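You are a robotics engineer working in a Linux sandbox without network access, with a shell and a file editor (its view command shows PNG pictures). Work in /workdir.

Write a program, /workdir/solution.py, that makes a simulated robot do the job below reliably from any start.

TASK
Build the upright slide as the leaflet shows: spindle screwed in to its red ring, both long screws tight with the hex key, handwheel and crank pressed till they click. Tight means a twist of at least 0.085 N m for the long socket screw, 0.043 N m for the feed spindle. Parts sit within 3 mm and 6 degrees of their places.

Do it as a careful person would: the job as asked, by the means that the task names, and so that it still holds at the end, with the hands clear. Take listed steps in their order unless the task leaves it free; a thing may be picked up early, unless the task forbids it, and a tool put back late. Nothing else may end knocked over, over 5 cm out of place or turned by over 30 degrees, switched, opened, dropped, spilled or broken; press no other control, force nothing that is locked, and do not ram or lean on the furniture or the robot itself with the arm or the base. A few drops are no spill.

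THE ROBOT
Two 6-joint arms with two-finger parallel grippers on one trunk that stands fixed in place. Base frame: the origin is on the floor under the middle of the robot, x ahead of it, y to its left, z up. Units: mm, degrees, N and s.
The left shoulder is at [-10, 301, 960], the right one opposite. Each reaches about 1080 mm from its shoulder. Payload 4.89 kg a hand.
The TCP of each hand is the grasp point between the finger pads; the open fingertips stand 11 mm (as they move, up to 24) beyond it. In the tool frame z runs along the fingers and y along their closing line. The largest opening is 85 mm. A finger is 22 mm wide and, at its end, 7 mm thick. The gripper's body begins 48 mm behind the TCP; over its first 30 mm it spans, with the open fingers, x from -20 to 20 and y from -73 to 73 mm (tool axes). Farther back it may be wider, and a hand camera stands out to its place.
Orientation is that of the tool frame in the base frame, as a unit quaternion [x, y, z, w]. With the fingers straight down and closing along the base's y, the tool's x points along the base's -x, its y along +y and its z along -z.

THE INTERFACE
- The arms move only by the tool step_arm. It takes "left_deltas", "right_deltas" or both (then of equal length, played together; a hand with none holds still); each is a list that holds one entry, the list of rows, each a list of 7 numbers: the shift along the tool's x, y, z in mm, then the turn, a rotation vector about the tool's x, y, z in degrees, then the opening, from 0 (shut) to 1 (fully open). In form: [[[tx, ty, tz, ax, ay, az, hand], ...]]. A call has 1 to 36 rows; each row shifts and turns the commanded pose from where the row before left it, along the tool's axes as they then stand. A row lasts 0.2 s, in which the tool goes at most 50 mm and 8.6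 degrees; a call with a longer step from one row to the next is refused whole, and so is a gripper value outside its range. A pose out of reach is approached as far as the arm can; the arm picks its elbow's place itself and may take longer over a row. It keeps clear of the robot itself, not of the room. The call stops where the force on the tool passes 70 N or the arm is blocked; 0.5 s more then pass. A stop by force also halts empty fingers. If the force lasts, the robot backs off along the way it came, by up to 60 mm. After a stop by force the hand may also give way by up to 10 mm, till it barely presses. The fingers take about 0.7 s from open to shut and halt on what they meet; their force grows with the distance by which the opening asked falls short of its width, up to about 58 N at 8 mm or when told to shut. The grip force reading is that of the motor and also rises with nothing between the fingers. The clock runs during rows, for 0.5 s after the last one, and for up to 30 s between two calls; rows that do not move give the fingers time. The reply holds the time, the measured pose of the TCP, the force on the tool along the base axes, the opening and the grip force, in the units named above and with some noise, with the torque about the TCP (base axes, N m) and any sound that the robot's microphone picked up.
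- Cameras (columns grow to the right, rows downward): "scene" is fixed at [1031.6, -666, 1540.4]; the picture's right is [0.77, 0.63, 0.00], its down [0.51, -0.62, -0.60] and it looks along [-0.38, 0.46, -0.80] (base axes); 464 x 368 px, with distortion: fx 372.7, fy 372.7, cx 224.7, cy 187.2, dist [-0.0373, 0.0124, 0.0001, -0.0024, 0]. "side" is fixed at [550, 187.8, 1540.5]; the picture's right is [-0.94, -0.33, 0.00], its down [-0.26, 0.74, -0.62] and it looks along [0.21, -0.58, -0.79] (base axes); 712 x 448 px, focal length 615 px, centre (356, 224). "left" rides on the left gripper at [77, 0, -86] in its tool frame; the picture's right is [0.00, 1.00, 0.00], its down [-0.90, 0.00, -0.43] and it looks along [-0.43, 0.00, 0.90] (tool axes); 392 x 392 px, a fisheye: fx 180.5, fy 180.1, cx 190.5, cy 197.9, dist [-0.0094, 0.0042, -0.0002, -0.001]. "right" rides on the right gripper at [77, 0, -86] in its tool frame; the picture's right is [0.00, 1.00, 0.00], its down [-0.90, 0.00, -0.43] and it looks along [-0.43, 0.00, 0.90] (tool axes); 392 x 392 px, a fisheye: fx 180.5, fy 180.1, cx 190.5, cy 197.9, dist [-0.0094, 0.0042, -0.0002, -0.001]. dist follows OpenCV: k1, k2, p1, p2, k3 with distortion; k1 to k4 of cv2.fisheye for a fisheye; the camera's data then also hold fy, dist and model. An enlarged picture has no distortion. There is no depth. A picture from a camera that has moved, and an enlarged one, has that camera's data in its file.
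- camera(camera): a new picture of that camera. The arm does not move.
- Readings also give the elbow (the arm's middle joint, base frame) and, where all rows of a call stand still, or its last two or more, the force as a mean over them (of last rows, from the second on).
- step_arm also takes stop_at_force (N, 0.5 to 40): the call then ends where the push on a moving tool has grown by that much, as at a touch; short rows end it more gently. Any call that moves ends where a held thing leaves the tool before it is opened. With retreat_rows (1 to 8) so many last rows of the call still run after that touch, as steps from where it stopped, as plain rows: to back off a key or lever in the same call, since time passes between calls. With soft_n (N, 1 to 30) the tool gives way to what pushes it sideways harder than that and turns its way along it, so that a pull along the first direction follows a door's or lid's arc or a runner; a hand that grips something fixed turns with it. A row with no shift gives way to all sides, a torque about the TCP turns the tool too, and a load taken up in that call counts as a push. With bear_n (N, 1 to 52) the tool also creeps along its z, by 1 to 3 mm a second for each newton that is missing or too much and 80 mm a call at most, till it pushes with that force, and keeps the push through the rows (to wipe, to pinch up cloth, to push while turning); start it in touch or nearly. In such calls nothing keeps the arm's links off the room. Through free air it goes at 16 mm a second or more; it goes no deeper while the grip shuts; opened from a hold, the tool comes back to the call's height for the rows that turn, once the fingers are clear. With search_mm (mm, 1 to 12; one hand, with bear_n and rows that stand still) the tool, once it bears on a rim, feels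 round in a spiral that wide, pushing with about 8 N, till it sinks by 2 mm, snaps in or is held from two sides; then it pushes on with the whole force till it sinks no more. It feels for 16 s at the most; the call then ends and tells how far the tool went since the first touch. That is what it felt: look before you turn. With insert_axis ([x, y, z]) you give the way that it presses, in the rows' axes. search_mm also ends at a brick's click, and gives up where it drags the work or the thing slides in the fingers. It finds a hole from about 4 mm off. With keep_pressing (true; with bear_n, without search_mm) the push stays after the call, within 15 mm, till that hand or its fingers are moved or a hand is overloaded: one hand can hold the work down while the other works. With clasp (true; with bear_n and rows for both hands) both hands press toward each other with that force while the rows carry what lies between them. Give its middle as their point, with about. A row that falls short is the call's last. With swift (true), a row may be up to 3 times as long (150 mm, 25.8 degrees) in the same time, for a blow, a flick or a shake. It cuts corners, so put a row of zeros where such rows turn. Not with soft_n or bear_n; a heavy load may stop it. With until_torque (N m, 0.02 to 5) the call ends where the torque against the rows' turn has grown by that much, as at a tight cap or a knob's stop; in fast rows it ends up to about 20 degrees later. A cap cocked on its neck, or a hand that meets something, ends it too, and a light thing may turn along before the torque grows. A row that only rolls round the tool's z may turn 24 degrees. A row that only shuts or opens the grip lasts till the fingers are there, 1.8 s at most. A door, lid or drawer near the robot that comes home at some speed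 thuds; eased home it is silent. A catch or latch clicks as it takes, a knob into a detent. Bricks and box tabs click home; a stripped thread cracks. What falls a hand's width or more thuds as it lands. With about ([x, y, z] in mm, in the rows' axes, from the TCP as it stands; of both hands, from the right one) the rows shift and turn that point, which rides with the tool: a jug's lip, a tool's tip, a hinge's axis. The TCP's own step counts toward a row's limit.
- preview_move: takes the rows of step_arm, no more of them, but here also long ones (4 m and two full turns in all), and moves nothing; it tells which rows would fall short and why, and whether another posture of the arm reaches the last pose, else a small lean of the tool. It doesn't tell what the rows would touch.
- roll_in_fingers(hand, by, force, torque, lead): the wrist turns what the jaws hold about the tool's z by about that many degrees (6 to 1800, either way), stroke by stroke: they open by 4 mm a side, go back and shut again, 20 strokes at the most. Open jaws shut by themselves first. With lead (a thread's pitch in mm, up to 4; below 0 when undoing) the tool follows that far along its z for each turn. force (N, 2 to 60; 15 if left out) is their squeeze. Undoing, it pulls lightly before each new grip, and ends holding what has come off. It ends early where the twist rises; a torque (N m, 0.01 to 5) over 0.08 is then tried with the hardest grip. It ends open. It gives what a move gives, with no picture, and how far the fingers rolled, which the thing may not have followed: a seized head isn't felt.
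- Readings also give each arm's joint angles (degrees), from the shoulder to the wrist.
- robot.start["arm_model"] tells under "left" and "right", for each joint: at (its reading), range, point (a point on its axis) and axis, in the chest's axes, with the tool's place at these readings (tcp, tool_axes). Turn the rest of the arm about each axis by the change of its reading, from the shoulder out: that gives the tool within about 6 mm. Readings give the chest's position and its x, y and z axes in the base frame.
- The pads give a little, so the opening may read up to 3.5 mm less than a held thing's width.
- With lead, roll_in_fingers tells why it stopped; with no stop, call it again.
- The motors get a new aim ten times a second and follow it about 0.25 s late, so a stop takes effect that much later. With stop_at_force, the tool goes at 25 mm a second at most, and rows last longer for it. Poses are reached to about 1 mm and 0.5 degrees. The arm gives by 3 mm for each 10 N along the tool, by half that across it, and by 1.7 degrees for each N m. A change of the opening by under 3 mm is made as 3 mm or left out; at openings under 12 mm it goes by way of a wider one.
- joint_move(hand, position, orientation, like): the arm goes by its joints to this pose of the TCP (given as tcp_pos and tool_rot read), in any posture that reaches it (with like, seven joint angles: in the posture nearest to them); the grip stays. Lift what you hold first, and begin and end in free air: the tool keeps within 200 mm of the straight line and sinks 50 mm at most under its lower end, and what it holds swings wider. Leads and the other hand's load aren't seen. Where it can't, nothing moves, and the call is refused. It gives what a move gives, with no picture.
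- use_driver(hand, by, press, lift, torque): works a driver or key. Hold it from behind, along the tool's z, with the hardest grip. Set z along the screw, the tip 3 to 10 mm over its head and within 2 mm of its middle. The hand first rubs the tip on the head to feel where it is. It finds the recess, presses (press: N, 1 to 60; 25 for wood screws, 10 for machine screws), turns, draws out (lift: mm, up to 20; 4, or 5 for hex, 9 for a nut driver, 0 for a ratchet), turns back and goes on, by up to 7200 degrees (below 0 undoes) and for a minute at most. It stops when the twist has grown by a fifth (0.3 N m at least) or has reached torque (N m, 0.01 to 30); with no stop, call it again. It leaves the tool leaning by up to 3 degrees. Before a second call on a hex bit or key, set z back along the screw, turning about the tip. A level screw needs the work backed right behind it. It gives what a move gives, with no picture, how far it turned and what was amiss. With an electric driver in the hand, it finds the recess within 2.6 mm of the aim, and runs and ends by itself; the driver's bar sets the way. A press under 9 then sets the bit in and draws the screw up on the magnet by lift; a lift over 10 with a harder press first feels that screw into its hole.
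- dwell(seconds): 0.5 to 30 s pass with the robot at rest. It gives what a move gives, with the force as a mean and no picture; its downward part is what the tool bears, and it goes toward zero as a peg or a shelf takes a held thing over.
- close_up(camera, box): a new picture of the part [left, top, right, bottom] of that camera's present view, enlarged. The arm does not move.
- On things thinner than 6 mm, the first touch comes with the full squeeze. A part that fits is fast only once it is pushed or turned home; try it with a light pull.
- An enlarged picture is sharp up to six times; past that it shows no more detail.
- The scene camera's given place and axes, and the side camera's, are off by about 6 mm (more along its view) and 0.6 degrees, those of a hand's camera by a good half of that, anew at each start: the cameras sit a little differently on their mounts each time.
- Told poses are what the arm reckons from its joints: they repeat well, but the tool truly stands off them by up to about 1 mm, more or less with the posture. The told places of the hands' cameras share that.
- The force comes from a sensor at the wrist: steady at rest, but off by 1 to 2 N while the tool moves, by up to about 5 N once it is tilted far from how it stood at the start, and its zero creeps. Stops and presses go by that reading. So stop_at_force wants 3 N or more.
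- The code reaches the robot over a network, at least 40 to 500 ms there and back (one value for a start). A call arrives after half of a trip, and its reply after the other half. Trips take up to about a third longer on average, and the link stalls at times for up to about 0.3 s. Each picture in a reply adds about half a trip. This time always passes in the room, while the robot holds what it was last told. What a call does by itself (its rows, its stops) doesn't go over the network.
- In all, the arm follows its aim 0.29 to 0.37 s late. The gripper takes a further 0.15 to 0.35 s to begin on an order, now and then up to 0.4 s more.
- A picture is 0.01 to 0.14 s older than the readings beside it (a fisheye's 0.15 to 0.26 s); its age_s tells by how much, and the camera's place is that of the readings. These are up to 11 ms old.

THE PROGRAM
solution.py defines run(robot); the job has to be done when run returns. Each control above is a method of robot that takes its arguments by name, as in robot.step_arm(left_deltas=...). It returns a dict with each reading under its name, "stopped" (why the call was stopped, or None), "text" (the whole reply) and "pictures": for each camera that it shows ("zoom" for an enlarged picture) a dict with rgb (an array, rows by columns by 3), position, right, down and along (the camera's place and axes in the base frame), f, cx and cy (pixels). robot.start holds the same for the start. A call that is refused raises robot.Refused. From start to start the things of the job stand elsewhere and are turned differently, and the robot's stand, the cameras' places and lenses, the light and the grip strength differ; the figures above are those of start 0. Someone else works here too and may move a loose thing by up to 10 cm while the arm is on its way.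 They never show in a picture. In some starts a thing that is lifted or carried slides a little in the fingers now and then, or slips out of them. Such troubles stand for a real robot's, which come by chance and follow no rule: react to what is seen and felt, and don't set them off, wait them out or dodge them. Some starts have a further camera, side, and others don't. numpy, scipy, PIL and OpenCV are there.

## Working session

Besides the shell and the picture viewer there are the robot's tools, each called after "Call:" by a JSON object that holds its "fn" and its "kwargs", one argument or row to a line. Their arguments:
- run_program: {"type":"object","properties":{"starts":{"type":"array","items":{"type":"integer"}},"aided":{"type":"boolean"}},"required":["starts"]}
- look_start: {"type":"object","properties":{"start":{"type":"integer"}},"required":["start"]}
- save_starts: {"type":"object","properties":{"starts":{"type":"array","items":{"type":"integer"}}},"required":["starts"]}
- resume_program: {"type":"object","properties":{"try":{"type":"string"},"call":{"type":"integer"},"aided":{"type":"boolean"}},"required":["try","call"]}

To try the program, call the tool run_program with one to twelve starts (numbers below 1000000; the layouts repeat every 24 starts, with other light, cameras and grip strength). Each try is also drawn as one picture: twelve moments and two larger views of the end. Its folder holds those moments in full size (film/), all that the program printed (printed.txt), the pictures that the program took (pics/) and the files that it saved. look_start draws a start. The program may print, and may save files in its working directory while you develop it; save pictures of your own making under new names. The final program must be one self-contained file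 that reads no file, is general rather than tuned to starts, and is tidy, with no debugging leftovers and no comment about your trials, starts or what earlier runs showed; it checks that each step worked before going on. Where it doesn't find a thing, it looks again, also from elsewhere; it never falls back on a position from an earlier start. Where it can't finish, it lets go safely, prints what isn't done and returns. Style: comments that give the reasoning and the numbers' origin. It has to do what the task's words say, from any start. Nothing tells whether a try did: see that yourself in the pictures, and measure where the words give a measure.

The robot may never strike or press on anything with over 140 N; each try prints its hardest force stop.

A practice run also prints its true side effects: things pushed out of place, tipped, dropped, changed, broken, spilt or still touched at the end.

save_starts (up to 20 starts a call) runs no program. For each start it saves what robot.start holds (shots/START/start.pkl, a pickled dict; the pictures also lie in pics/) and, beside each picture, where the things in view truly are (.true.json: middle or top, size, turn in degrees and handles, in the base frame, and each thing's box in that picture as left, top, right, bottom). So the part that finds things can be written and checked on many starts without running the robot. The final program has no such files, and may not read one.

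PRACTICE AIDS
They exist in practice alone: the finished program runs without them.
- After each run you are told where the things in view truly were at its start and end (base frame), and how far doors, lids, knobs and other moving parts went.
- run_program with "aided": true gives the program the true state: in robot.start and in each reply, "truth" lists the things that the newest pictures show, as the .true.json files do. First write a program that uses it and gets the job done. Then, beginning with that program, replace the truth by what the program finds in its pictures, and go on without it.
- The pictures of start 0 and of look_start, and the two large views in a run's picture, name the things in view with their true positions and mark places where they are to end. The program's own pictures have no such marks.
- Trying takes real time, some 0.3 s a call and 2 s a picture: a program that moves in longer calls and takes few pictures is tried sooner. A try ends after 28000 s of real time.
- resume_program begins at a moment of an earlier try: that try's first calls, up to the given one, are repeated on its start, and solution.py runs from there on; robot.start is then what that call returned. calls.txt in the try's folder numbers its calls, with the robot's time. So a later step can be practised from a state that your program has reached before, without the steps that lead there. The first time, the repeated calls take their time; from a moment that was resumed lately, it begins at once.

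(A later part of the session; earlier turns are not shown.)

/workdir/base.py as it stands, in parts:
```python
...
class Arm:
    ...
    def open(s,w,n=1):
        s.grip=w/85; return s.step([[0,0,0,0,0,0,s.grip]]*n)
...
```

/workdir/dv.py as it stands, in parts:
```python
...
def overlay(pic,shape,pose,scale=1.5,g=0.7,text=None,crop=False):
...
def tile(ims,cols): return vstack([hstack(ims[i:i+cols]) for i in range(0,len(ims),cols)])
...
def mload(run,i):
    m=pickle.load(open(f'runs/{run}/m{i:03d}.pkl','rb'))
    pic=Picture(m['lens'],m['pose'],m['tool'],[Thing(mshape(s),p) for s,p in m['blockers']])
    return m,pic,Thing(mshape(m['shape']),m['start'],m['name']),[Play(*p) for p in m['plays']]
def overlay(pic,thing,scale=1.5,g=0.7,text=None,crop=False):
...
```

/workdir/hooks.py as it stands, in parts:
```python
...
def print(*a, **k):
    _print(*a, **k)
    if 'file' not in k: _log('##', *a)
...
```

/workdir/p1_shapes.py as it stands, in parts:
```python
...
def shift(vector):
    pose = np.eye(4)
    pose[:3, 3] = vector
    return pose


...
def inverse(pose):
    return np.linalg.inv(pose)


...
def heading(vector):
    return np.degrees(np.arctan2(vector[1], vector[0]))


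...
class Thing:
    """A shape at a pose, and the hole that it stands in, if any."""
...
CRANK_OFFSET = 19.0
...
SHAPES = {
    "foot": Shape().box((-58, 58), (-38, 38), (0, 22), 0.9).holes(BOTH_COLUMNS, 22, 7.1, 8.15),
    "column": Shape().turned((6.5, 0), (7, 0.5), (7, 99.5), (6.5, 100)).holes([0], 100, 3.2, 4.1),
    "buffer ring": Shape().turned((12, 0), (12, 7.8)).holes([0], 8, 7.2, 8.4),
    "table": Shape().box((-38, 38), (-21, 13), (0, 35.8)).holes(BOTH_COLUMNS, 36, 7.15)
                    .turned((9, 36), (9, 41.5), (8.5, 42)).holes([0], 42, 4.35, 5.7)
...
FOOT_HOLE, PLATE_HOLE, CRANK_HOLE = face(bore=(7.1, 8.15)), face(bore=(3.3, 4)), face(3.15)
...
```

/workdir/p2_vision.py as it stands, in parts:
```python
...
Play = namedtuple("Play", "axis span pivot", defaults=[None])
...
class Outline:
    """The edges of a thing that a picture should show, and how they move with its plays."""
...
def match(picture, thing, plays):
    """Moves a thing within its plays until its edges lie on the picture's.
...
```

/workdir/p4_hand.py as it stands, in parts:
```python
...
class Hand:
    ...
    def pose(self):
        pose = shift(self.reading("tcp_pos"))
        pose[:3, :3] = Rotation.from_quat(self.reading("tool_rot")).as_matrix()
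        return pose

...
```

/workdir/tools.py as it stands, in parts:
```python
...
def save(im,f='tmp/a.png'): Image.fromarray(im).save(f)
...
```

```bash
cd /workdir; for r in 289 296 290; do echo == $r; n=$(grep -n "find_again handwheel" runs/058_start$r/log.txt | tail -1 | cut -d: -f1); sed -n "$((n)),$((n+36))p" runs/058_start$r/log.txt | grep -v "look tilt" | cut -c1-190; done
```

```text
== 289
[1279.0|600]   match94 find_again handwheel q0.93 [ 0.56 -0.2 ] [ 766.54 -416.81  740.93] 
[1279.0|600]   match95 inspect handwheel q0.98 [-0.38] [ 766.54 -416.81  740.93] 
[1291.0|606]   settle [ -0.63   0.18 -14.8 ] 0.21 [ 0.77 -0.72 -0.3 ] 0.21 [0.37 0.28 0.5 ] 0.21
[1293.7|607]     step_arm {'stop_at_force': 6} [766.2, -417.3, 764.9] F [-0.5, 1.6, -0.3] T [-0.25, -0.07, 0.0] w 67.6 
[1297.4|609] pick ('handwheel', '[ 766.37 -416.52  764.3 ] z[ 0.09 -0.15 -0.98] yaw -60', 68, 'w', 53.2, 'hold', '[ 4.24  0.   23.59] z[-0.18  0.   -0.98] yaw -140') cpu 0.0
[1306.1|612]   match96 find_again foot q0.97 [ 0.03  0.7  -0.74] [ 874.66 -284.13  740.93] 
[1309.5|614]   match97 aim face q1.00 [0.25 0.44] [ 874.92 -283.69  876.93] 
[1312.1|616]   match98 hold handwheel q0.96 [-0.23  0.04  0.12  0.23  0.02] [ 874.74 -284.11  904.78] 
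[1312.1|616] measure_hold (True, '[ 4.49  0.08 23.6 ] z[-0.18 -0.   -0.98] yaw -140') cpu 0.6
[1319.8|620]   settle [  0.2    0.44 -14.85] 0.55 [-0.47  0.46  0.46] 0.28 [-0.27 -0.44 -0.24] 0.28 [-0.27  0.26 -0.34] 0.28 [ 0.23 -0.64  0.46] 0.28
[1322.6|621]     step_arm {'stop_at_force': 8, 'soft_n': 3} [874.8, -283.5, 903.5] F [-0.2, 0.9, 0.3] T [-0.15, -0.09, 0.02] w 52.4 stopped in row 11 (right hand): the force on the tool chan
[1322.6|621] lower_onto ('miss', array([0.07, 0.04, 0.34])) cpu 0.6
[1327.2|624] attempt ('=======', 'fit', [('handwheel', 0)], True) cpu 2.9
[1331.4|626]   settle [-0.08 -0.39  0.53] 0.12
[1334.8|627]     step_arm {'stop_at_force': 5} [875.5, -283.1, 918.4] F [-0.3, 1.3, 0.9] T [-0.2, -0.04, 0.01] w 0.0 stopped in row 14 (right hand): the force on the tool changed by as mu
[1334.8|627] touch 0.3663145991915826 cpu 0.0
[1337.5|628]     step_arm {'bear_n': 25} [875.4, -283.3, 917.9] F [-0.9, 1.2, 24.9] T [-0.15, 0.0, 0.0] w 0.0 
[1340.2|629]     step_arm {'bear_n': 38} [875.5, -283.5, 916.6] F [-3.1, 1.3, 39.1] T [-0.15, 0.2, 0.01] w 0.0  heard: snap
[1341.5|630] attempt ('=======', 'press', [], True) cpu 0.0
[1347.0|634]   match99 find_again crank q0.87 [-1.43 -0.28 -0.12] [ 708.05 -203.18  747.27] 
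[1347.0|634]   match100 find_again face q0.65 [-1.79  5.3   2.54] [ 746.14 -185.05  747.27] 
[1347.0|634]   match101 find_again crank q0.87 [-1.48 -0.29 -0.12] [ 708.05 -203.17  747.27] 
[1347.0|634]   match102 find_again face q0.61 [-1.65  6.78  3.27] [ 747.61 -184.27  747.27] 
[1361.9|639]   settle [  0.76   0.57 -14.54] 0.19 [-0.44  0.07 -0.74] 0.19
[1364.8|640]     step_arm {'stop_at_force': 6} [735.9, -189.8, 767.3] F [0.8, 1.2, 0.2] T [-0.17, 0.1, 0.04] w 26.8 
[1367.8|642] pick ('crank', '[ 735.46 -190.03  767.66] z[-0.31 -0.15 -0.94] yaw -154', 27, 'w', 12.7, 'hold', '[-22.2    0.    29.65] z[ 0.94 -0.   -0.34] yaw -180') cpu 0.1
[1379.5|646]   match103 find_again foot q0.98 [-0.03 -0.7   0.41] [ 873.97 -283.71  740.93] 
[1382.5|648]   match104 aim face q1.00 [-0.68 -0.97] [ 883.57 -300.67  893.93] 
[1382.5|649]   match105 hold crank q0.82 [ 0.1   0.04  0.18  1.17 -0.01  0.06] [ 809.   -233.34  909.83] 
[1382.5|649] measure_hold (True, '[-22.01   0.13  30.24] z[ 0.93 -0.   -0.36] yaw -180') cpu 0.5
[1388.9|653]   match106 seat crank q0.78 [-0.02] [ 884.11 -300.3   912.42] 
[1388.9|653] measure_hold (True, '[-22.01   0.13  30.22] z[ 0.93 -0.   -0.36] yaw -180') cpu 0.2
== 296
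[1170.4|554]   match90 find_again handwheel q0.94 [-0.01 -0.76] [ 890.82 -214.49  741.37] 
[1170.4|554]   match91 inspect handwheel q1.00 [0.08] [ 890.82 -214.49  741.37] 
[1176.7|558]   settle [  0.22  -0.69 -14.89] 0.35 [-0.08  0.41  0.51] 0.35
[1179.3|559]     step_arm {'stop_at_force': 6} [891.1, -214.9, 763.9] F [0.3, 0.9, 0.0] T [-0.13, 0.1, 0.03] w 68.8 
[1182.7|561] pick ('handwheel', '[ 890.82 -214.49  763.11] z[ 0. -0. -1.] yaw -40', 68, 'w', 53.3, 'hold', '[ 0.35  0.   22.43] z[ 0.    0.01 -1.  ] yaw 143') cpu 0.0
[1189.9|564]   match92 find_again foot q0.98 [0.03 0.24 0.23] [ 784.04 -337.82  741.37] 
[1193.1|566]   match93 aim face q1.00 [-0.43  0.09] [ 783.61 -337.73  877.37] 
[1195.3|568]   match94 hold handwheel q0.97 [-0.14 -0.01  0.09 -0.19 -0.06] [ 783.64 -337.43  905.33] 
[1195.3|568] measure_hold (True, '[ 0.17  0.02 22.38] z[ 0.    0.01 -1.  ] yaw 143') cpu 0.5
[1202.5|572]   settle [ -0.02  -0.26 -14.96] 0.36 [-0.42 -0.16 -0.36] 0.36 [ 0.48  0.14 -0.16] 0.36 [-0.42  0.04  0.04] 0.36 [-0.32  0.14 -0.16] 0.36
[1205.4|573]     step_arm {'stop_at_force': 8, 'soft_n': 3} [784.0, -337.7, 902.1] F [0.1, 0.2, 1.0] T [-0.1, 0.04, 0.05] w 53.3 stopped in row 12 (right hand): the force on the tool changed
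[1205.4|573] lower_onto ('miss', array([ 0.66, -0.25,  0.16])) cpu 0.5
[1209.8|576] attempt ('=======', 'fit', [('handwheel', 0)], True) cpu 2.1
[1216.4|580]   settle [ 0.11 -0.53  0.27] 0.31 [-0.09  0.57  0.27] 0.31 [ 0.11 -0.33 -0.03] 0.31
[1219.8|581]     step_arm {'stop_at_force': 5} [783.5, -337.4, 918.8] F [0.2, 0.8, 1.0] T [-0.12, 0.09, 0.04] w 0.0 stopped in row 14 (right hand): the force on the tool changed by as mu
[1219.8|581] touch 0.33147450042258697 cpu 0.0
[1222.5|582]     step_arm {'bear_n': 25} [784.1, -337.6, 918.2] F [-1.8, 1.1, 24.7] T [-0.18, 0.16, 0.03] w 0.0 
[1225.1|583]     step_arm {'bear_n': 38} [784.0, -337.3, 917.2] F [-4.5, 1.0, 38.2] T [-0.06, 0.33, 0.01] w 0.0  heard: snap
[1226.4|584] attempt ('=======', 'press', [], True) cpu 0.0
[1232.5|588]   match95 find_again crank q0.90 [-0.66  0.21  0.1 ] [749.1   53.67 747.7 ] 
[1232.5|588]   match96 find_again face q0.73 [-0.64 -2.13 -5.62] [733.17  14.61 747.7 ] 
[1240.7|592]   settle [ -0.5    0.44 -14.5 ] 0.35 [ 0.1   0.14 -0.7 ] 0.35
[1243.5|593]     step_arm {'stop_at_force': 6} [736.3, 21.7, 767.1] F [1.4, -0.2, 0.5] T [-0.04, 0.22, 0.11] w 20.0 
[1246.2|595] pick ('crank', '[736.2   22.04 768.1 ] z[ 0.13  0.32 -0.94] yaw 68', 20, 'w', 12.8, 'hold', '[-25.69   0.    29.97] z[ 0.94  0.   -0.34] yaw 180') cpu 0.0
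[1252.7|598]   match97 find_again foot q0.98 [ 0.07 -0.45  0.28] [ 783.6  -337.54  741.37] 
[1255.6|600]   match98 aim face q1.00 [0.72 0.35] [ 803.22 -335.36  894.37] 
[1255.6|601]   match99 hold crank q0.87 [ 0.01  0.    0.02  0.93 -0.2   0.47] [ 724.44 -267.39  910.67] 
[1255.6|601] measure_hold (True, '[-25.74   0.02  30.86] z[ 0.93  0.   -0.36] yaw 180') cpu 0.5
[1261.3|605]   match100 seat crank q0.80 [0.05] [ 803.17 -335.74  912.74] 
[1261.3|605] measure_hold (True, '[-25.74   0.02  30.91] z[ 0.93  0.   -0.36] yaw 180') cpu 0.2
[1263.3|606]   settle [  0.05   0.4  -15.39] 0.32 [-0.15  0.2   0.41] 0.32
[1266.0|607]     step_arm {'stop_at_force': 8, 'soft_n': 3} [788.2, -322.7, 921.2] F [-1.2, -0.5, 6.1] T [0.44, 0.39, 0.17] w 12.8 stopped in row 11 (right hand): the force on the tool chang
== 290
[1415.6|666]   match110 find_again handwheel q0.93 [-0.09  0.44] [ 916.57 -396.7   740.95] 
[1415.6|666]   match111 inspect handwheel q0.99 [-0.17] [ 916.57 -396.7   740.95] 
[1424.5|671]   settle [  0.37  -0.5  -14.71] 0.13 [-0.73  0.6  -0.21] 0.13 [-0.23 -0.1   0.39] 0.13
[1427.3|672]     step_arm {'stop_at_force': 6} [916.6, -396.4, 762.7] F [0.4, 0.1, 0.0] T [-0.01, 0.09, 0.04] w 68.8 
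[1431.0|674] pick ('handwheel', '[ 916.57 -396.7   762.69] z[ 0. -0. -1.] yaw -50', 68, 'w', 53.6, 'hold', '[-0.25  0.   21.85] z[ 0. -0. -1.] yaw -125') cpu 0.0
[1439.0|677]   match112 find_again foot q0.99 [-0.01 -0.68  0.49] [ 798.61 -268.9   740.95] 
[1442.2|679]   match113 aim face q1.00 [ 0.74 -0.39] [ 799.35 -269.3   876.95] 
[1444.8|681]   match114 hold handwheel q0.96 [-0.05  0.02 -0.35 -0.01 -0.13] [ 799.5  -269.54  905.18] 
[1444.8|681] measure_hold (True, '[-0.33  0.03 21.73] z[ 0.01 -0.   -1.  ] yaw -125') cpu 0.6
[1447.4|682]   settle [ -0.22   0.24 -15.23] 0.33 [0.32 0.13 0.07] 0.42
[1450.3|683]     step_arm {'stop_at_force': 8, 'soft_n': 3} [799.6, -269.5, 901.1] F [0.2, 0.0, 0.8] T [-0.04, 0.01, 0.02] w 53.6 stopped in row 12 (right hand): the force on the tool change
[1450.3|683] lower_onto ('miss', array([ 0.01, -0.01,  0.23])) cpu 0.6
[1455.2|686] attempt ('=======', 'fit', [('handwheel', 0)], True) cpu 2.1
[1458.9|688]   settle [-0.25  0.3   0.15] 0.26
[1462.2|689]     step_arm {'stop_at_force': 5} [799.8, -270.0, 918.5] F [0.4, 0.0, 0.8] T [0.02, 0.1, 0.02] w 0.0 stopped in row 13 (right hand): the force on the tool changed by as mu
[1462.2|689] touch 0.45314508427384226 cpu 0.0
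[1465.0|690]     step_arm {'bear_n': 25} [800.3, -269.8, 918.2] F [-1.9, -2.1, 24.5] T [-0.03, 0.27, 0.03] w 0.0 
[1467.8|691]     step_arm {'bear_n': 38} [800.6, -269.8, 917.0] F [-6.0, -1.4, 37.8] T [0.0, 0.46, 0.05] w 0.0  heard: snap
[1469.1|692] attempt ('=======', 'press', [], True) cpu 0.0
[1473.8|696]   match115 find_again crank q0.88 [ 0.68 -0.01  0.18] [ 699.85 -280.46  747.28] 
[1473.8|696]   match116 find_again face q0.54 [-0.15  4.83  4.31] [ 726.33 -247.56  747.28] 
[1473.8|696]   match117 find_again crank q0.88 [ 0.69 -0.01  0.18] [ 699.86 -280.46  747.28] 
[1473.8|696]   match118 find_again face q0.72 [0.38 3.64 5.21] [ 725.01 -246.56  747.28] 
[1490.2|701]   settle [  0.53   0.33 -15.19] 0.38 [ 0.43  0.13 -0.09] 0.38
[1493.3|702]     step_arm {'stop_at_force': 6} [714.7, -260.1, 764.8] F [0.4, -0.3, -0.1] T [0.04, 0.07, 0.04] w 19.9 
[1496.4|704] pick ('crank', '[ 715.03 -259.97  765.31] z[-0. -0. -1.] yaw -127', 20, 'w', 12.7, 'hold', '[-25.2    0.    17.53] z[1. 0. 0.] yaw -37') cpu 0.2
[1501.9|708]   match119 hold crank q0.72 [-0.11  0.   -0.07  0.93 -0.14  0.01] [ 702.97 -387.6   765.2 ] 
[1501.9|708] measure_hold (True, '[-25.34  -0.02  17.99] z[ 1.    0.   -0.01] yaw -168') cpu 0.5
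[1504.5|709]   settle [ 0.19  0.22 -8.25] 0.87 [ 0.69 -0.68  0.65] 0.56
[1507.2|710]     step_arm {'stop_at_force': 6} [725.8, -376.9, 764.9] F [0.4, -0.1, 0.5] T [0.0, 0.07, 0.03] w 12.7 stopped in row 10 (right hand): the force on the tool changed by as mu
[1511.9|713] relocate ('crank', array([ 719.46, -380.3 ,  747.28])) cpu 2.1
[1515.0|716]   match120 find_again crank q0.85 [ 0.74 -0.16  0.18] [ 702.88 -387.5   747.28] 
[1515.0|716]   match121 find_again face q0.63 [0.54 5.51 2.59] [ 741.41 -370.39  747.28] 
```

```bash
cd /workdir && cat > d35.py <<'EOF'
from dv import *
import re
err={288:0,289:-5,290:3,291:.5,292:0,293:0,294:2,295:1.5,296:3,297:0,298:1,299:-1}
ims=[]
for s,e in err.items():
    run=f'058_start{s}'; L=open(f'runs/{run}/log.txt').read()
    i=int(re.findall(r'match(\d+) hold handwheel',L)[-1])
    m,pic,part,_=mload(run,i); part.shape=SHAPES['handwheel']; part.pose=m['found']
    pic.blockers.append(part)
    hole=Thing(CRANK_HOLE,part.pose@shift([CRANK_OFFSET,0,16])); pic.blockers=[b for b in pic.blockers if b is not part]
    f=match(pic,hole,[Play(part.pose[:3,2],10,part.position)])
    o=Outline(pic,hole,[Play(X,1)],np.zeros(1))
    print(s,'true err',e,'hole in hand',f.amounts,'q%.2f'%f.quality,len(o.points),'hold yaw %.0f'%heading(-(inverse(m['tool'])@part.pose)[:3,0]))
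    ims.append(overlay(pic,part,scale=1,text=f'{s} {e}'))
save(tile(ims,4),'tmp/v.png')
EOF
python d35.py
```

```text
288 true err 0 hole in hand [0.69] q0.81 196 hold yaw -47
289 true err -5 hole in hand [-1.51] q0.86 196 hold yaw -140
290 true err 3 hole in hand [4.04] q1.00 196 hold yaw -125
291 true err 0.5 hole in hand [0.82] q0.86 196 hold yaw -176
292 true err 0 hole in hand [-3.23] q0.65 196 hold yaw 1
293 true err 0 hole in hand [2.35] q0.60 196 hold yaw -10
294 true err 2 hole in hand [2.15] q0.99 196 hold yaw -136
295 true err 1.5 hole in hand [-0.43] q0.98 196 hold yaw 100
296 true err 3 hole in hand [0.78] q0.95 196 hold yaw 143
297 true err 0 hole in hand [3.26] q0.65 196 hold yaw 179
298 true err 1 hole in hand [1.29] q0.89 196 hold yaw -160
299 true err -1 hole in hand [-3.89] q0.96 196 hold yaw 74
```

View /workdir/tmp/v.png

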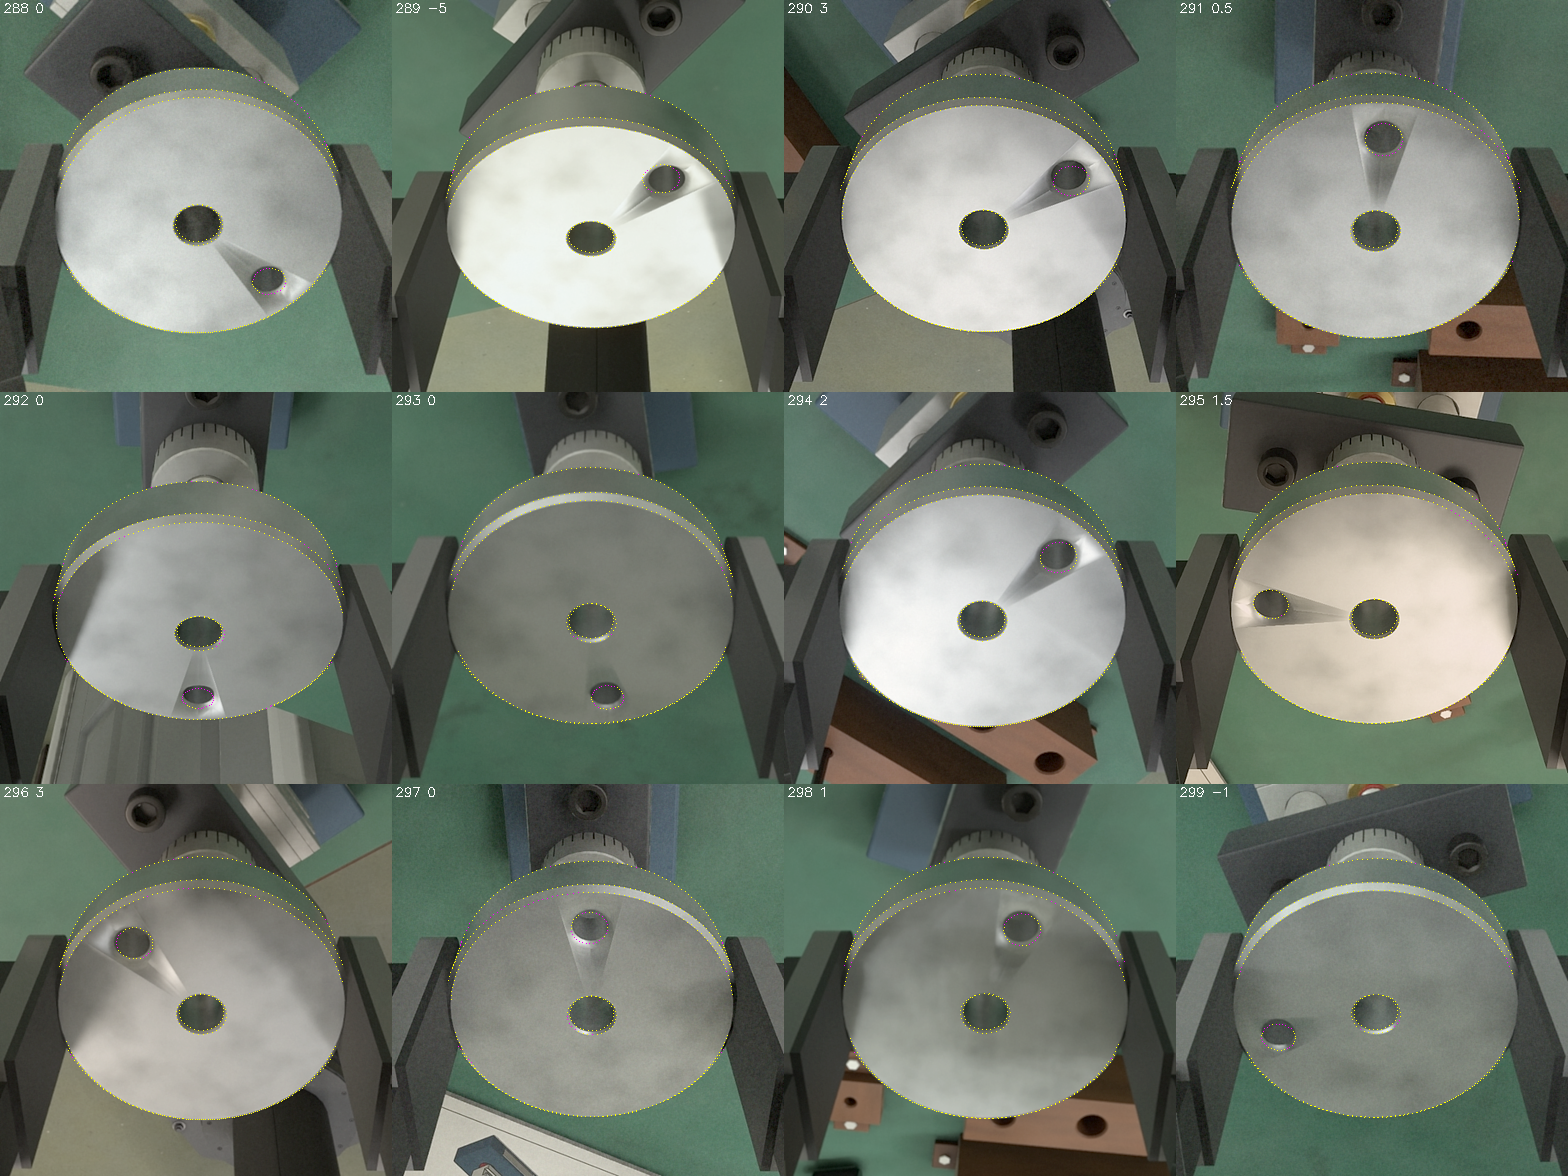

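```bash
cd /workdir && cat stats.py | head -30; python stats.py runs/058_* 2>&1 | cut -c1-250 | head -60
```

```text
import re,sys,glob,collections,numpy as np
D=collections.defaultdict(list)
for run in sys.argv[1:]:
    for l in open(run+'/log.txt'):
        m=re.search(r'match(\d+) (\w+) (.+?) q([\d.]+) ',l)
        if not m: continue
        t=re.search(r'truth [a-z ]+\[([^\]]*)\]',l); e=np.array(t.group(1).split(),float) if t else None
        D[m.group(2),m.group(3)].append((float(m.group(4)),None if e is None else np.hypot(*e[:2]),run[-11:].replace('_start',':')+'#'+m.group(1)))
for k in sorted(D):
    v=sorted(D[k],key=lambda x:x[0]); e=[x for x in v if x[1] is not None]; worst=max(e,key=lambda x:x[1]) if e else None
    print(*k,len(v),'q',*[f'{x[0]:.2f}' for x in v[:3]],'med',f'{v[len(v)//2][0]:.2f}',v[0][2],*(['| err med %.1f max %.1f'%(np.median([x[1] for x in e]),worst[1]),worst[2],'q%.2f'%worst[0]] if e else []))
aim face 238 q 0.62 0.65 0.66 med 0.91 58:297#73
find_again buffer ring 28 q 0.93 0.93 0.95 med 0.98 58:288#14
find_again collar 16 q 0.92 0.93 0.93 med 0.95 58:294#82
find_again column 1 q 0.91 med 0.91 58:290#15
find_again crank 36 q 0.60 0.60 0.67 med 0.87 58:288#95
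find_again face 52 q 0.53 0.54 0.54 med 0.66 58:291#106
find_again foot 200 q 0.94 0.95 0.95 med 0.99 58:291#33
find_again handwheel 17 q 0.25 0.25 0.87 med 0.93 58:297#93
find_again head plate 16 q 0.14 0.32 0.90 med 0.93 58:293#39
find_again table 16 q 0.96 0.96 0.97 med 0.97 58:294#22
find_again thrust ring 16 q 0.18 0.24 0.89 med 0.97 58:292#37
fit_racks face 24 q 0.84 0.85 0.85 med 0.87 58:289#1
hold buffer ring 27 q 0.84 0.88 0.89 med 0.93 58:299#27
hold collar 14 q 0.85 0.86 0.87 med 0.92 58:290#109
hold column 26 q 0.80 0.81 0.84 med 0.92 58:291#11
hold crank 17 q 0.69 0.72 0.74 med 0.80 58:291#118
hold foot 3 q 0.82 0.91 0.96 med 0.91 58:297#8
hold handwheel 14 q 0.91 0.92 0.94 med 0.96 58:292#115
hold head plate 13 q 0.82 0.83 0.84 med 0.88 58:291#43
hold key 44 q 0.88 0.88 0.89 med 0.93 58:290#69
hold screw 24 q 0.87 0.89 0.90 med 0.91 58:291#57
hold spindle 12 q 0.85 0.86 0.87 med 0.88 58:288#31
hold table 16 q 0.92 0.93 0.94 med 0.96 58:297#6
hold thrust ring 12 q 0.94 0.94 0.95 med 0.96 58:296#42
inspect column 28 q 0.57 0.82 0.83 med 0.86 58:290#14
inspect handwheel 13 q 0.92 0.94 0.96 med 0.99 58:299#93
inspect key 17 q 0.97 0.98 0.98 med 0.99 58:288#53
inspect screw 24 q 0.81 0.82 0.85 med 0.91 58:288#48
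inspect spindle 12 q 0.75 0.75 0.75 med 0.79 58:292#31
is_seated column 1 q 0.14 med 0.14 58:290#13
seat column 25 q 0.77 0.79 0.80 med 0.92 58:291#12
seat crank 12 q 0.72 0.72 0.74 med 0.83 58:291#119
seat key 252 q 0.80 0.81 0.81 med 0.89 58:299#65
seat screw 24 q 0.83 0.83 0.84 med 0.89 58:288#52
seat spindle 12 q 0.83 0.84 0.86 med 0.87 58:291#36
```

```bash
cd /workdir && ls && cat build.sh && wc -l p*.py && cat hooks.py
```

```text
__pycache__
a1.py
a10.py
a11.py
a12.py
a2.py
a3.py
a4.py
a5.py
a6.py
a7.py
a8.py
a9.py
an1.py
an2.py
bak
bak24
bak27
bak28
bak31
base.py
build.sh
chk_settle.py
d1.py
d18.py
d2.py
d21.py
d22.py
d23.py
d24.py
d25.py
d26.py
d27.py
d28.py
d32.py
d33.py
d34.py
d35.py
data.pkl
dbg.py
dbg1.py
dbg2.py
dbg3.py
dbg4.py
drops.py
dv.py
e1.py
e10.py
e11.py
e12.py
e13.py
e14.py
e15.py
e16.py
e17.py
e18.py
e19.py
e2.py
e20.py
e21.py
e22.py
e23.py
e24.py
e25.py
e26.py
e27.py
e28.py
e29.py
e3.py
e30.py
e31.py
e32.py
e4.py
e5.py
e6.py
e7.py
e8.py
e9.py
ed.py
fake.py
farstat.py
holdset.py
hooks.py
hooks_drop.py
hooks_dropall.py
hooks_rec.py
hooks_thread.py
keyslides.py
lay.py
leaf.py
leaflets.pkl
leans.py
mk.sh
mock.py
mockall.sh
mockset.sh
moved.py
moves.py
oddv.py
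p1_shapes.py
p2_vision.py
p3_bench.py
p4_hand.py
p5_grasp.py
p6_job.py
pics
plan_test.py
r025.py
rect.py
runs
sheet.py
shots
solution.py
start0
stats.py
t1.py
t2.py
t_corner.py
t_h2.py
t_h3.py
t_key.py
t_odd.py
t_odd2.py
t_odd3.py
t_rod.py
t_seat.py
t_sunk.py
t_survey.py
t_wheel.py
tmp
tools.py
v.py
x1.py
x2.py
x3.py
x4.py
#!/bin/bash
cd /workdir; cat p1_shapes.py p2_vision.py p3_bench.py p4_hand.py p5_grasp.py p6_job.py "$@" > solution.py; python3 -m py_compile solution.py
   340 p1_shapes.py
   255 p2_vision.py
   270 p3_bench.py
   530 p4_hand.py
   109 p5_grasp.py
   977 p6_job.py
    40 plan_test.py
  2521 total


# ---- development hooks (never part of the final program)
import pickle as _pk, time as _time, traceback as _tb, sys as _sys
_LOG = open('log.txt', 'w'); _N = [0]; _R = {}; _KEEP = []
np.set_printoptions(precision=2, suppress=True, linewidth=220)
def _log(*a):
    print(f"[{_R.get('t', 0):6.1f}|{_R.get('n', 0):3d}]", *a, file=_LOG); _LOG.flush()
_print = print
def print(*a, **k):
    _print(*a, **k)
    if 'file' not in k: _log('##', *a)
class _Robot:
    def __init__(s, r): s._r = r; s.start = r.start; s.Refused = r.Refused
    def __getattr__(s, name):
        def f(**k):
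            r = getattr(s._r, name)(**k); _R['n'] = _R.get('n', 0) + 1; _R['t'] = r.get('time', _R.get('t', 0))
            if r.get('truth'): _R['truth'] = r['truth']
            h = _R.get('hand')
            if h and name not in ('close_up', 'camera') and (set(k) - {h + '_deltas'} or r['stopped'] or [l for l in r['text'].split('\n') if l and not l.startswith(('left', 'right', 'time', 'chest', 'stopped'))]):
                _log('   ', name, {a: b for a, b in k.items() if 'deltas' not in a and a != 'hand'}, r[h + '_tcp_pos'], 'F', r[h + '_ft_force'], 'T', r[h + '_torque'], 'w', r[h + '_gripper_width'], (r['stopped'] or '')[:70],
                     *[l for l in r['text'].split('\n') if not l.startswith(('left', 'right', 'time', 'chest', 'stopped'))])
            return r
        return f
def _truth(p):
    T = [t for t in _R.get('truth', []) if 'centre' in t]
    if not T: return ''
    t = min(T, key=lambda t: length(np.array(t['centre']) - p))
    return f"truth {t['name']} {np.array(t['centre']) - p} tilt {t.get('tilt')}" if length(np.array(t['centre']) - p) < 15 else ''
_match = match
def match(picture, thing, plays):
    m = _match(picture, thing, plays); who = _sys._getframe(1).f_code.co_name
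    if who == 'match_held': return m
    if who == '<genexpr>' or who == 'match_lying':
        f = _sys._getframe(1)
        while f.f_code.co_name in ('<genexpr>', 'match_lying'): f = f.f_back
        who = f.f_code.co_name
    if who in ('recognise', 'sight'): return m
    _record(picture, thing, plays, m, who); return m
_match_held = match_held
def match_held(picture, part, spot, free):
    m = _match_held(picture, part, spot, free); _record(picture, part, [], m, 'hold' if free else 'seat'); return m
def _record(picture, thing, plays, m, who):
    _N[0] += 1; name = thing.name or 'face'
    _log(f"  match{_N[0]} {who} {name} q{m.quality:.2f}", m.amounts, m.pose[:3, 3], _truth(Thing(thing.shape, m.pose).middle) if thing.name else '')
    try:
        was = thing.pose; thing.pose = m.pose; o = Outline(picture, thing, [Play(X, 1)], np.zeros(1)); thing.pose = was
        im = (255 * (np.asarray(picture.lens['rgb']) / 255.) ** 0.7).astype(np.uint8)
        if len(o.points):
            px, n, _ = o.at(np.zeros(1))
            for p, st in zip(px, picture.edge_strength(px, n, 1)): cv2.circle(im, tuple(int(v) for v in np.round(p)), 0, (255, 255, 0) if st > 0.25 else (255, 0, 255), -1)
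        cv2.putText(im, f"{_N[0]} {who} {name} {m.quality:.2f}", (3, 14), 0, 0.5, (255, 255, 255))
        cv2.imwrite(f'm{_N[0]:03d}.jpg', im[..., ::-1], [1, 92])
        sh = lambda s: next((k for k, v in SHAPES.items() if v is s), None) or vars(s)
        _pk.dump(dict(who=who, lens=picture.lens, pose=picture.pose, tool=picture.tool, name=thing.name, shape=vars(thing.shape), start=was, found=m.pose, plays=[tuple(p) for p in plays],
                      blockers=[(vars(b.shape), b.pose) for b in picture.blockers if b is not thing]), open(f'm{_N[0]:03d}.pkl', 'wb'))
    except Exception: _log(_tb.format_exc())
    return m
def _wrap(cls, name, show=lambda s, a, r: r):
    old = getattr(cls, name)
    def new(s, *a, **k):
        if cls is Job and s.hand: _R['hand'] = s.hand.name
        t = _time.process_time()
        try: r = old(s, *a, **k)
        except Setback as e: _log(name, 'RAISED', e); raise
        _log(name, show(s, a, r), f'cpu {_time.process_time() - t:.1f}'); return r
    setattr(cls, name, new)
def _p(T): return None if T is None else f"{T[:3, 3]} z{T[:3, 2]} yaw {heading(-T[:3, 0]):.0f}"
_wrap(Job, 'pick', lambda s, a, r: (a[0].name, _p(a[1].pose), a[1].opening, 'w', s.hand.width, 'hold', _p(s.hand.hold)))
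_wrap(Job, 'survey', lambda s, a, r: [(p.name, p.middle.round().tolist()) for p in s.bench.parts if not p.hole and p not in s.built])
_wrap(Job, 'lower_onto', lambda s, a, r: ('miss', s.hand.held.position - a[0][:3, 3]))
_wrap(Hand, 'touch'); _wrap(Job, 'relocate', lambda s, a, r: (a[0].name, a[0].middle)); _wrap(Job, 'stand', lambda s, a, r: (a[0].name, a[0].middle))
_wrap(Job, 'attempt', lambda s, a, r: ('=======', getattr(a[0], 'func', a[0]).__name__, [x[:2] for x in getattr(a[0], 'args', ())[:1] if isinstance(x, tuple)], r))
_wrap(Job, 'pull_tight'); _wrap(Job, 'shed')
_wrap(Hand, 'calibrate', lambda s, a, r: ((inverse(NOMINAL_MOUNT) @ s.mount)[:3, 3], rotation_between(NOMINAL_MOUNT, s.mount), r[0, 2] - 104))
_wrap(Hand, 'measure_hold', lambda s, a, r: (r, _p(s.hold)))
_wrap(Hand, 'look', lambda s, a, r: f"tilt {np.degrees(np.arccos((r.eye - a[0])[2] / length(r.eye - a[0]))):.0f} dist {length(r.eye - a[0]):.0f} f {r.lens['f']:.0f}")
_settle, _follow = Hand.settle, Hand.follow
def _s(s, goal, point=(0, 0, 0), **k):
    out = []
    def note(): out.append(f"{carry(goal, point) - carry(s.pose, point)} {length(rotation_between(s.pose, goal)):.2f}")
    def f(*a, **kw): r = _follow(s, *a, **kw); note(); return r
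    note(); s.follow = f
    try: _settle(s, goal, point, **k)
    finally: del s.follow; _log('  settle', *out)
Hand.settle = _s
_confirm = Hand.confirm
def _c(s, goal):
    d, a = length((goal - s.pose)[:3, 3]), length(rotation_between(s.pose, goal))
    if d > 3.5 or a > 1.8: _log(f'  confirm {d:.1f} mm {a:.1f} deg')
    _confirm(s, goal)
Hand.confirm = _c
_run = run
def run(robot):
    try: _run(_Robot(robot))
    except Exception: _log(_tb.format_exc()); raise
_wrap(Hand, 'weigh'); _wrap(Job, 'has_caught')
```

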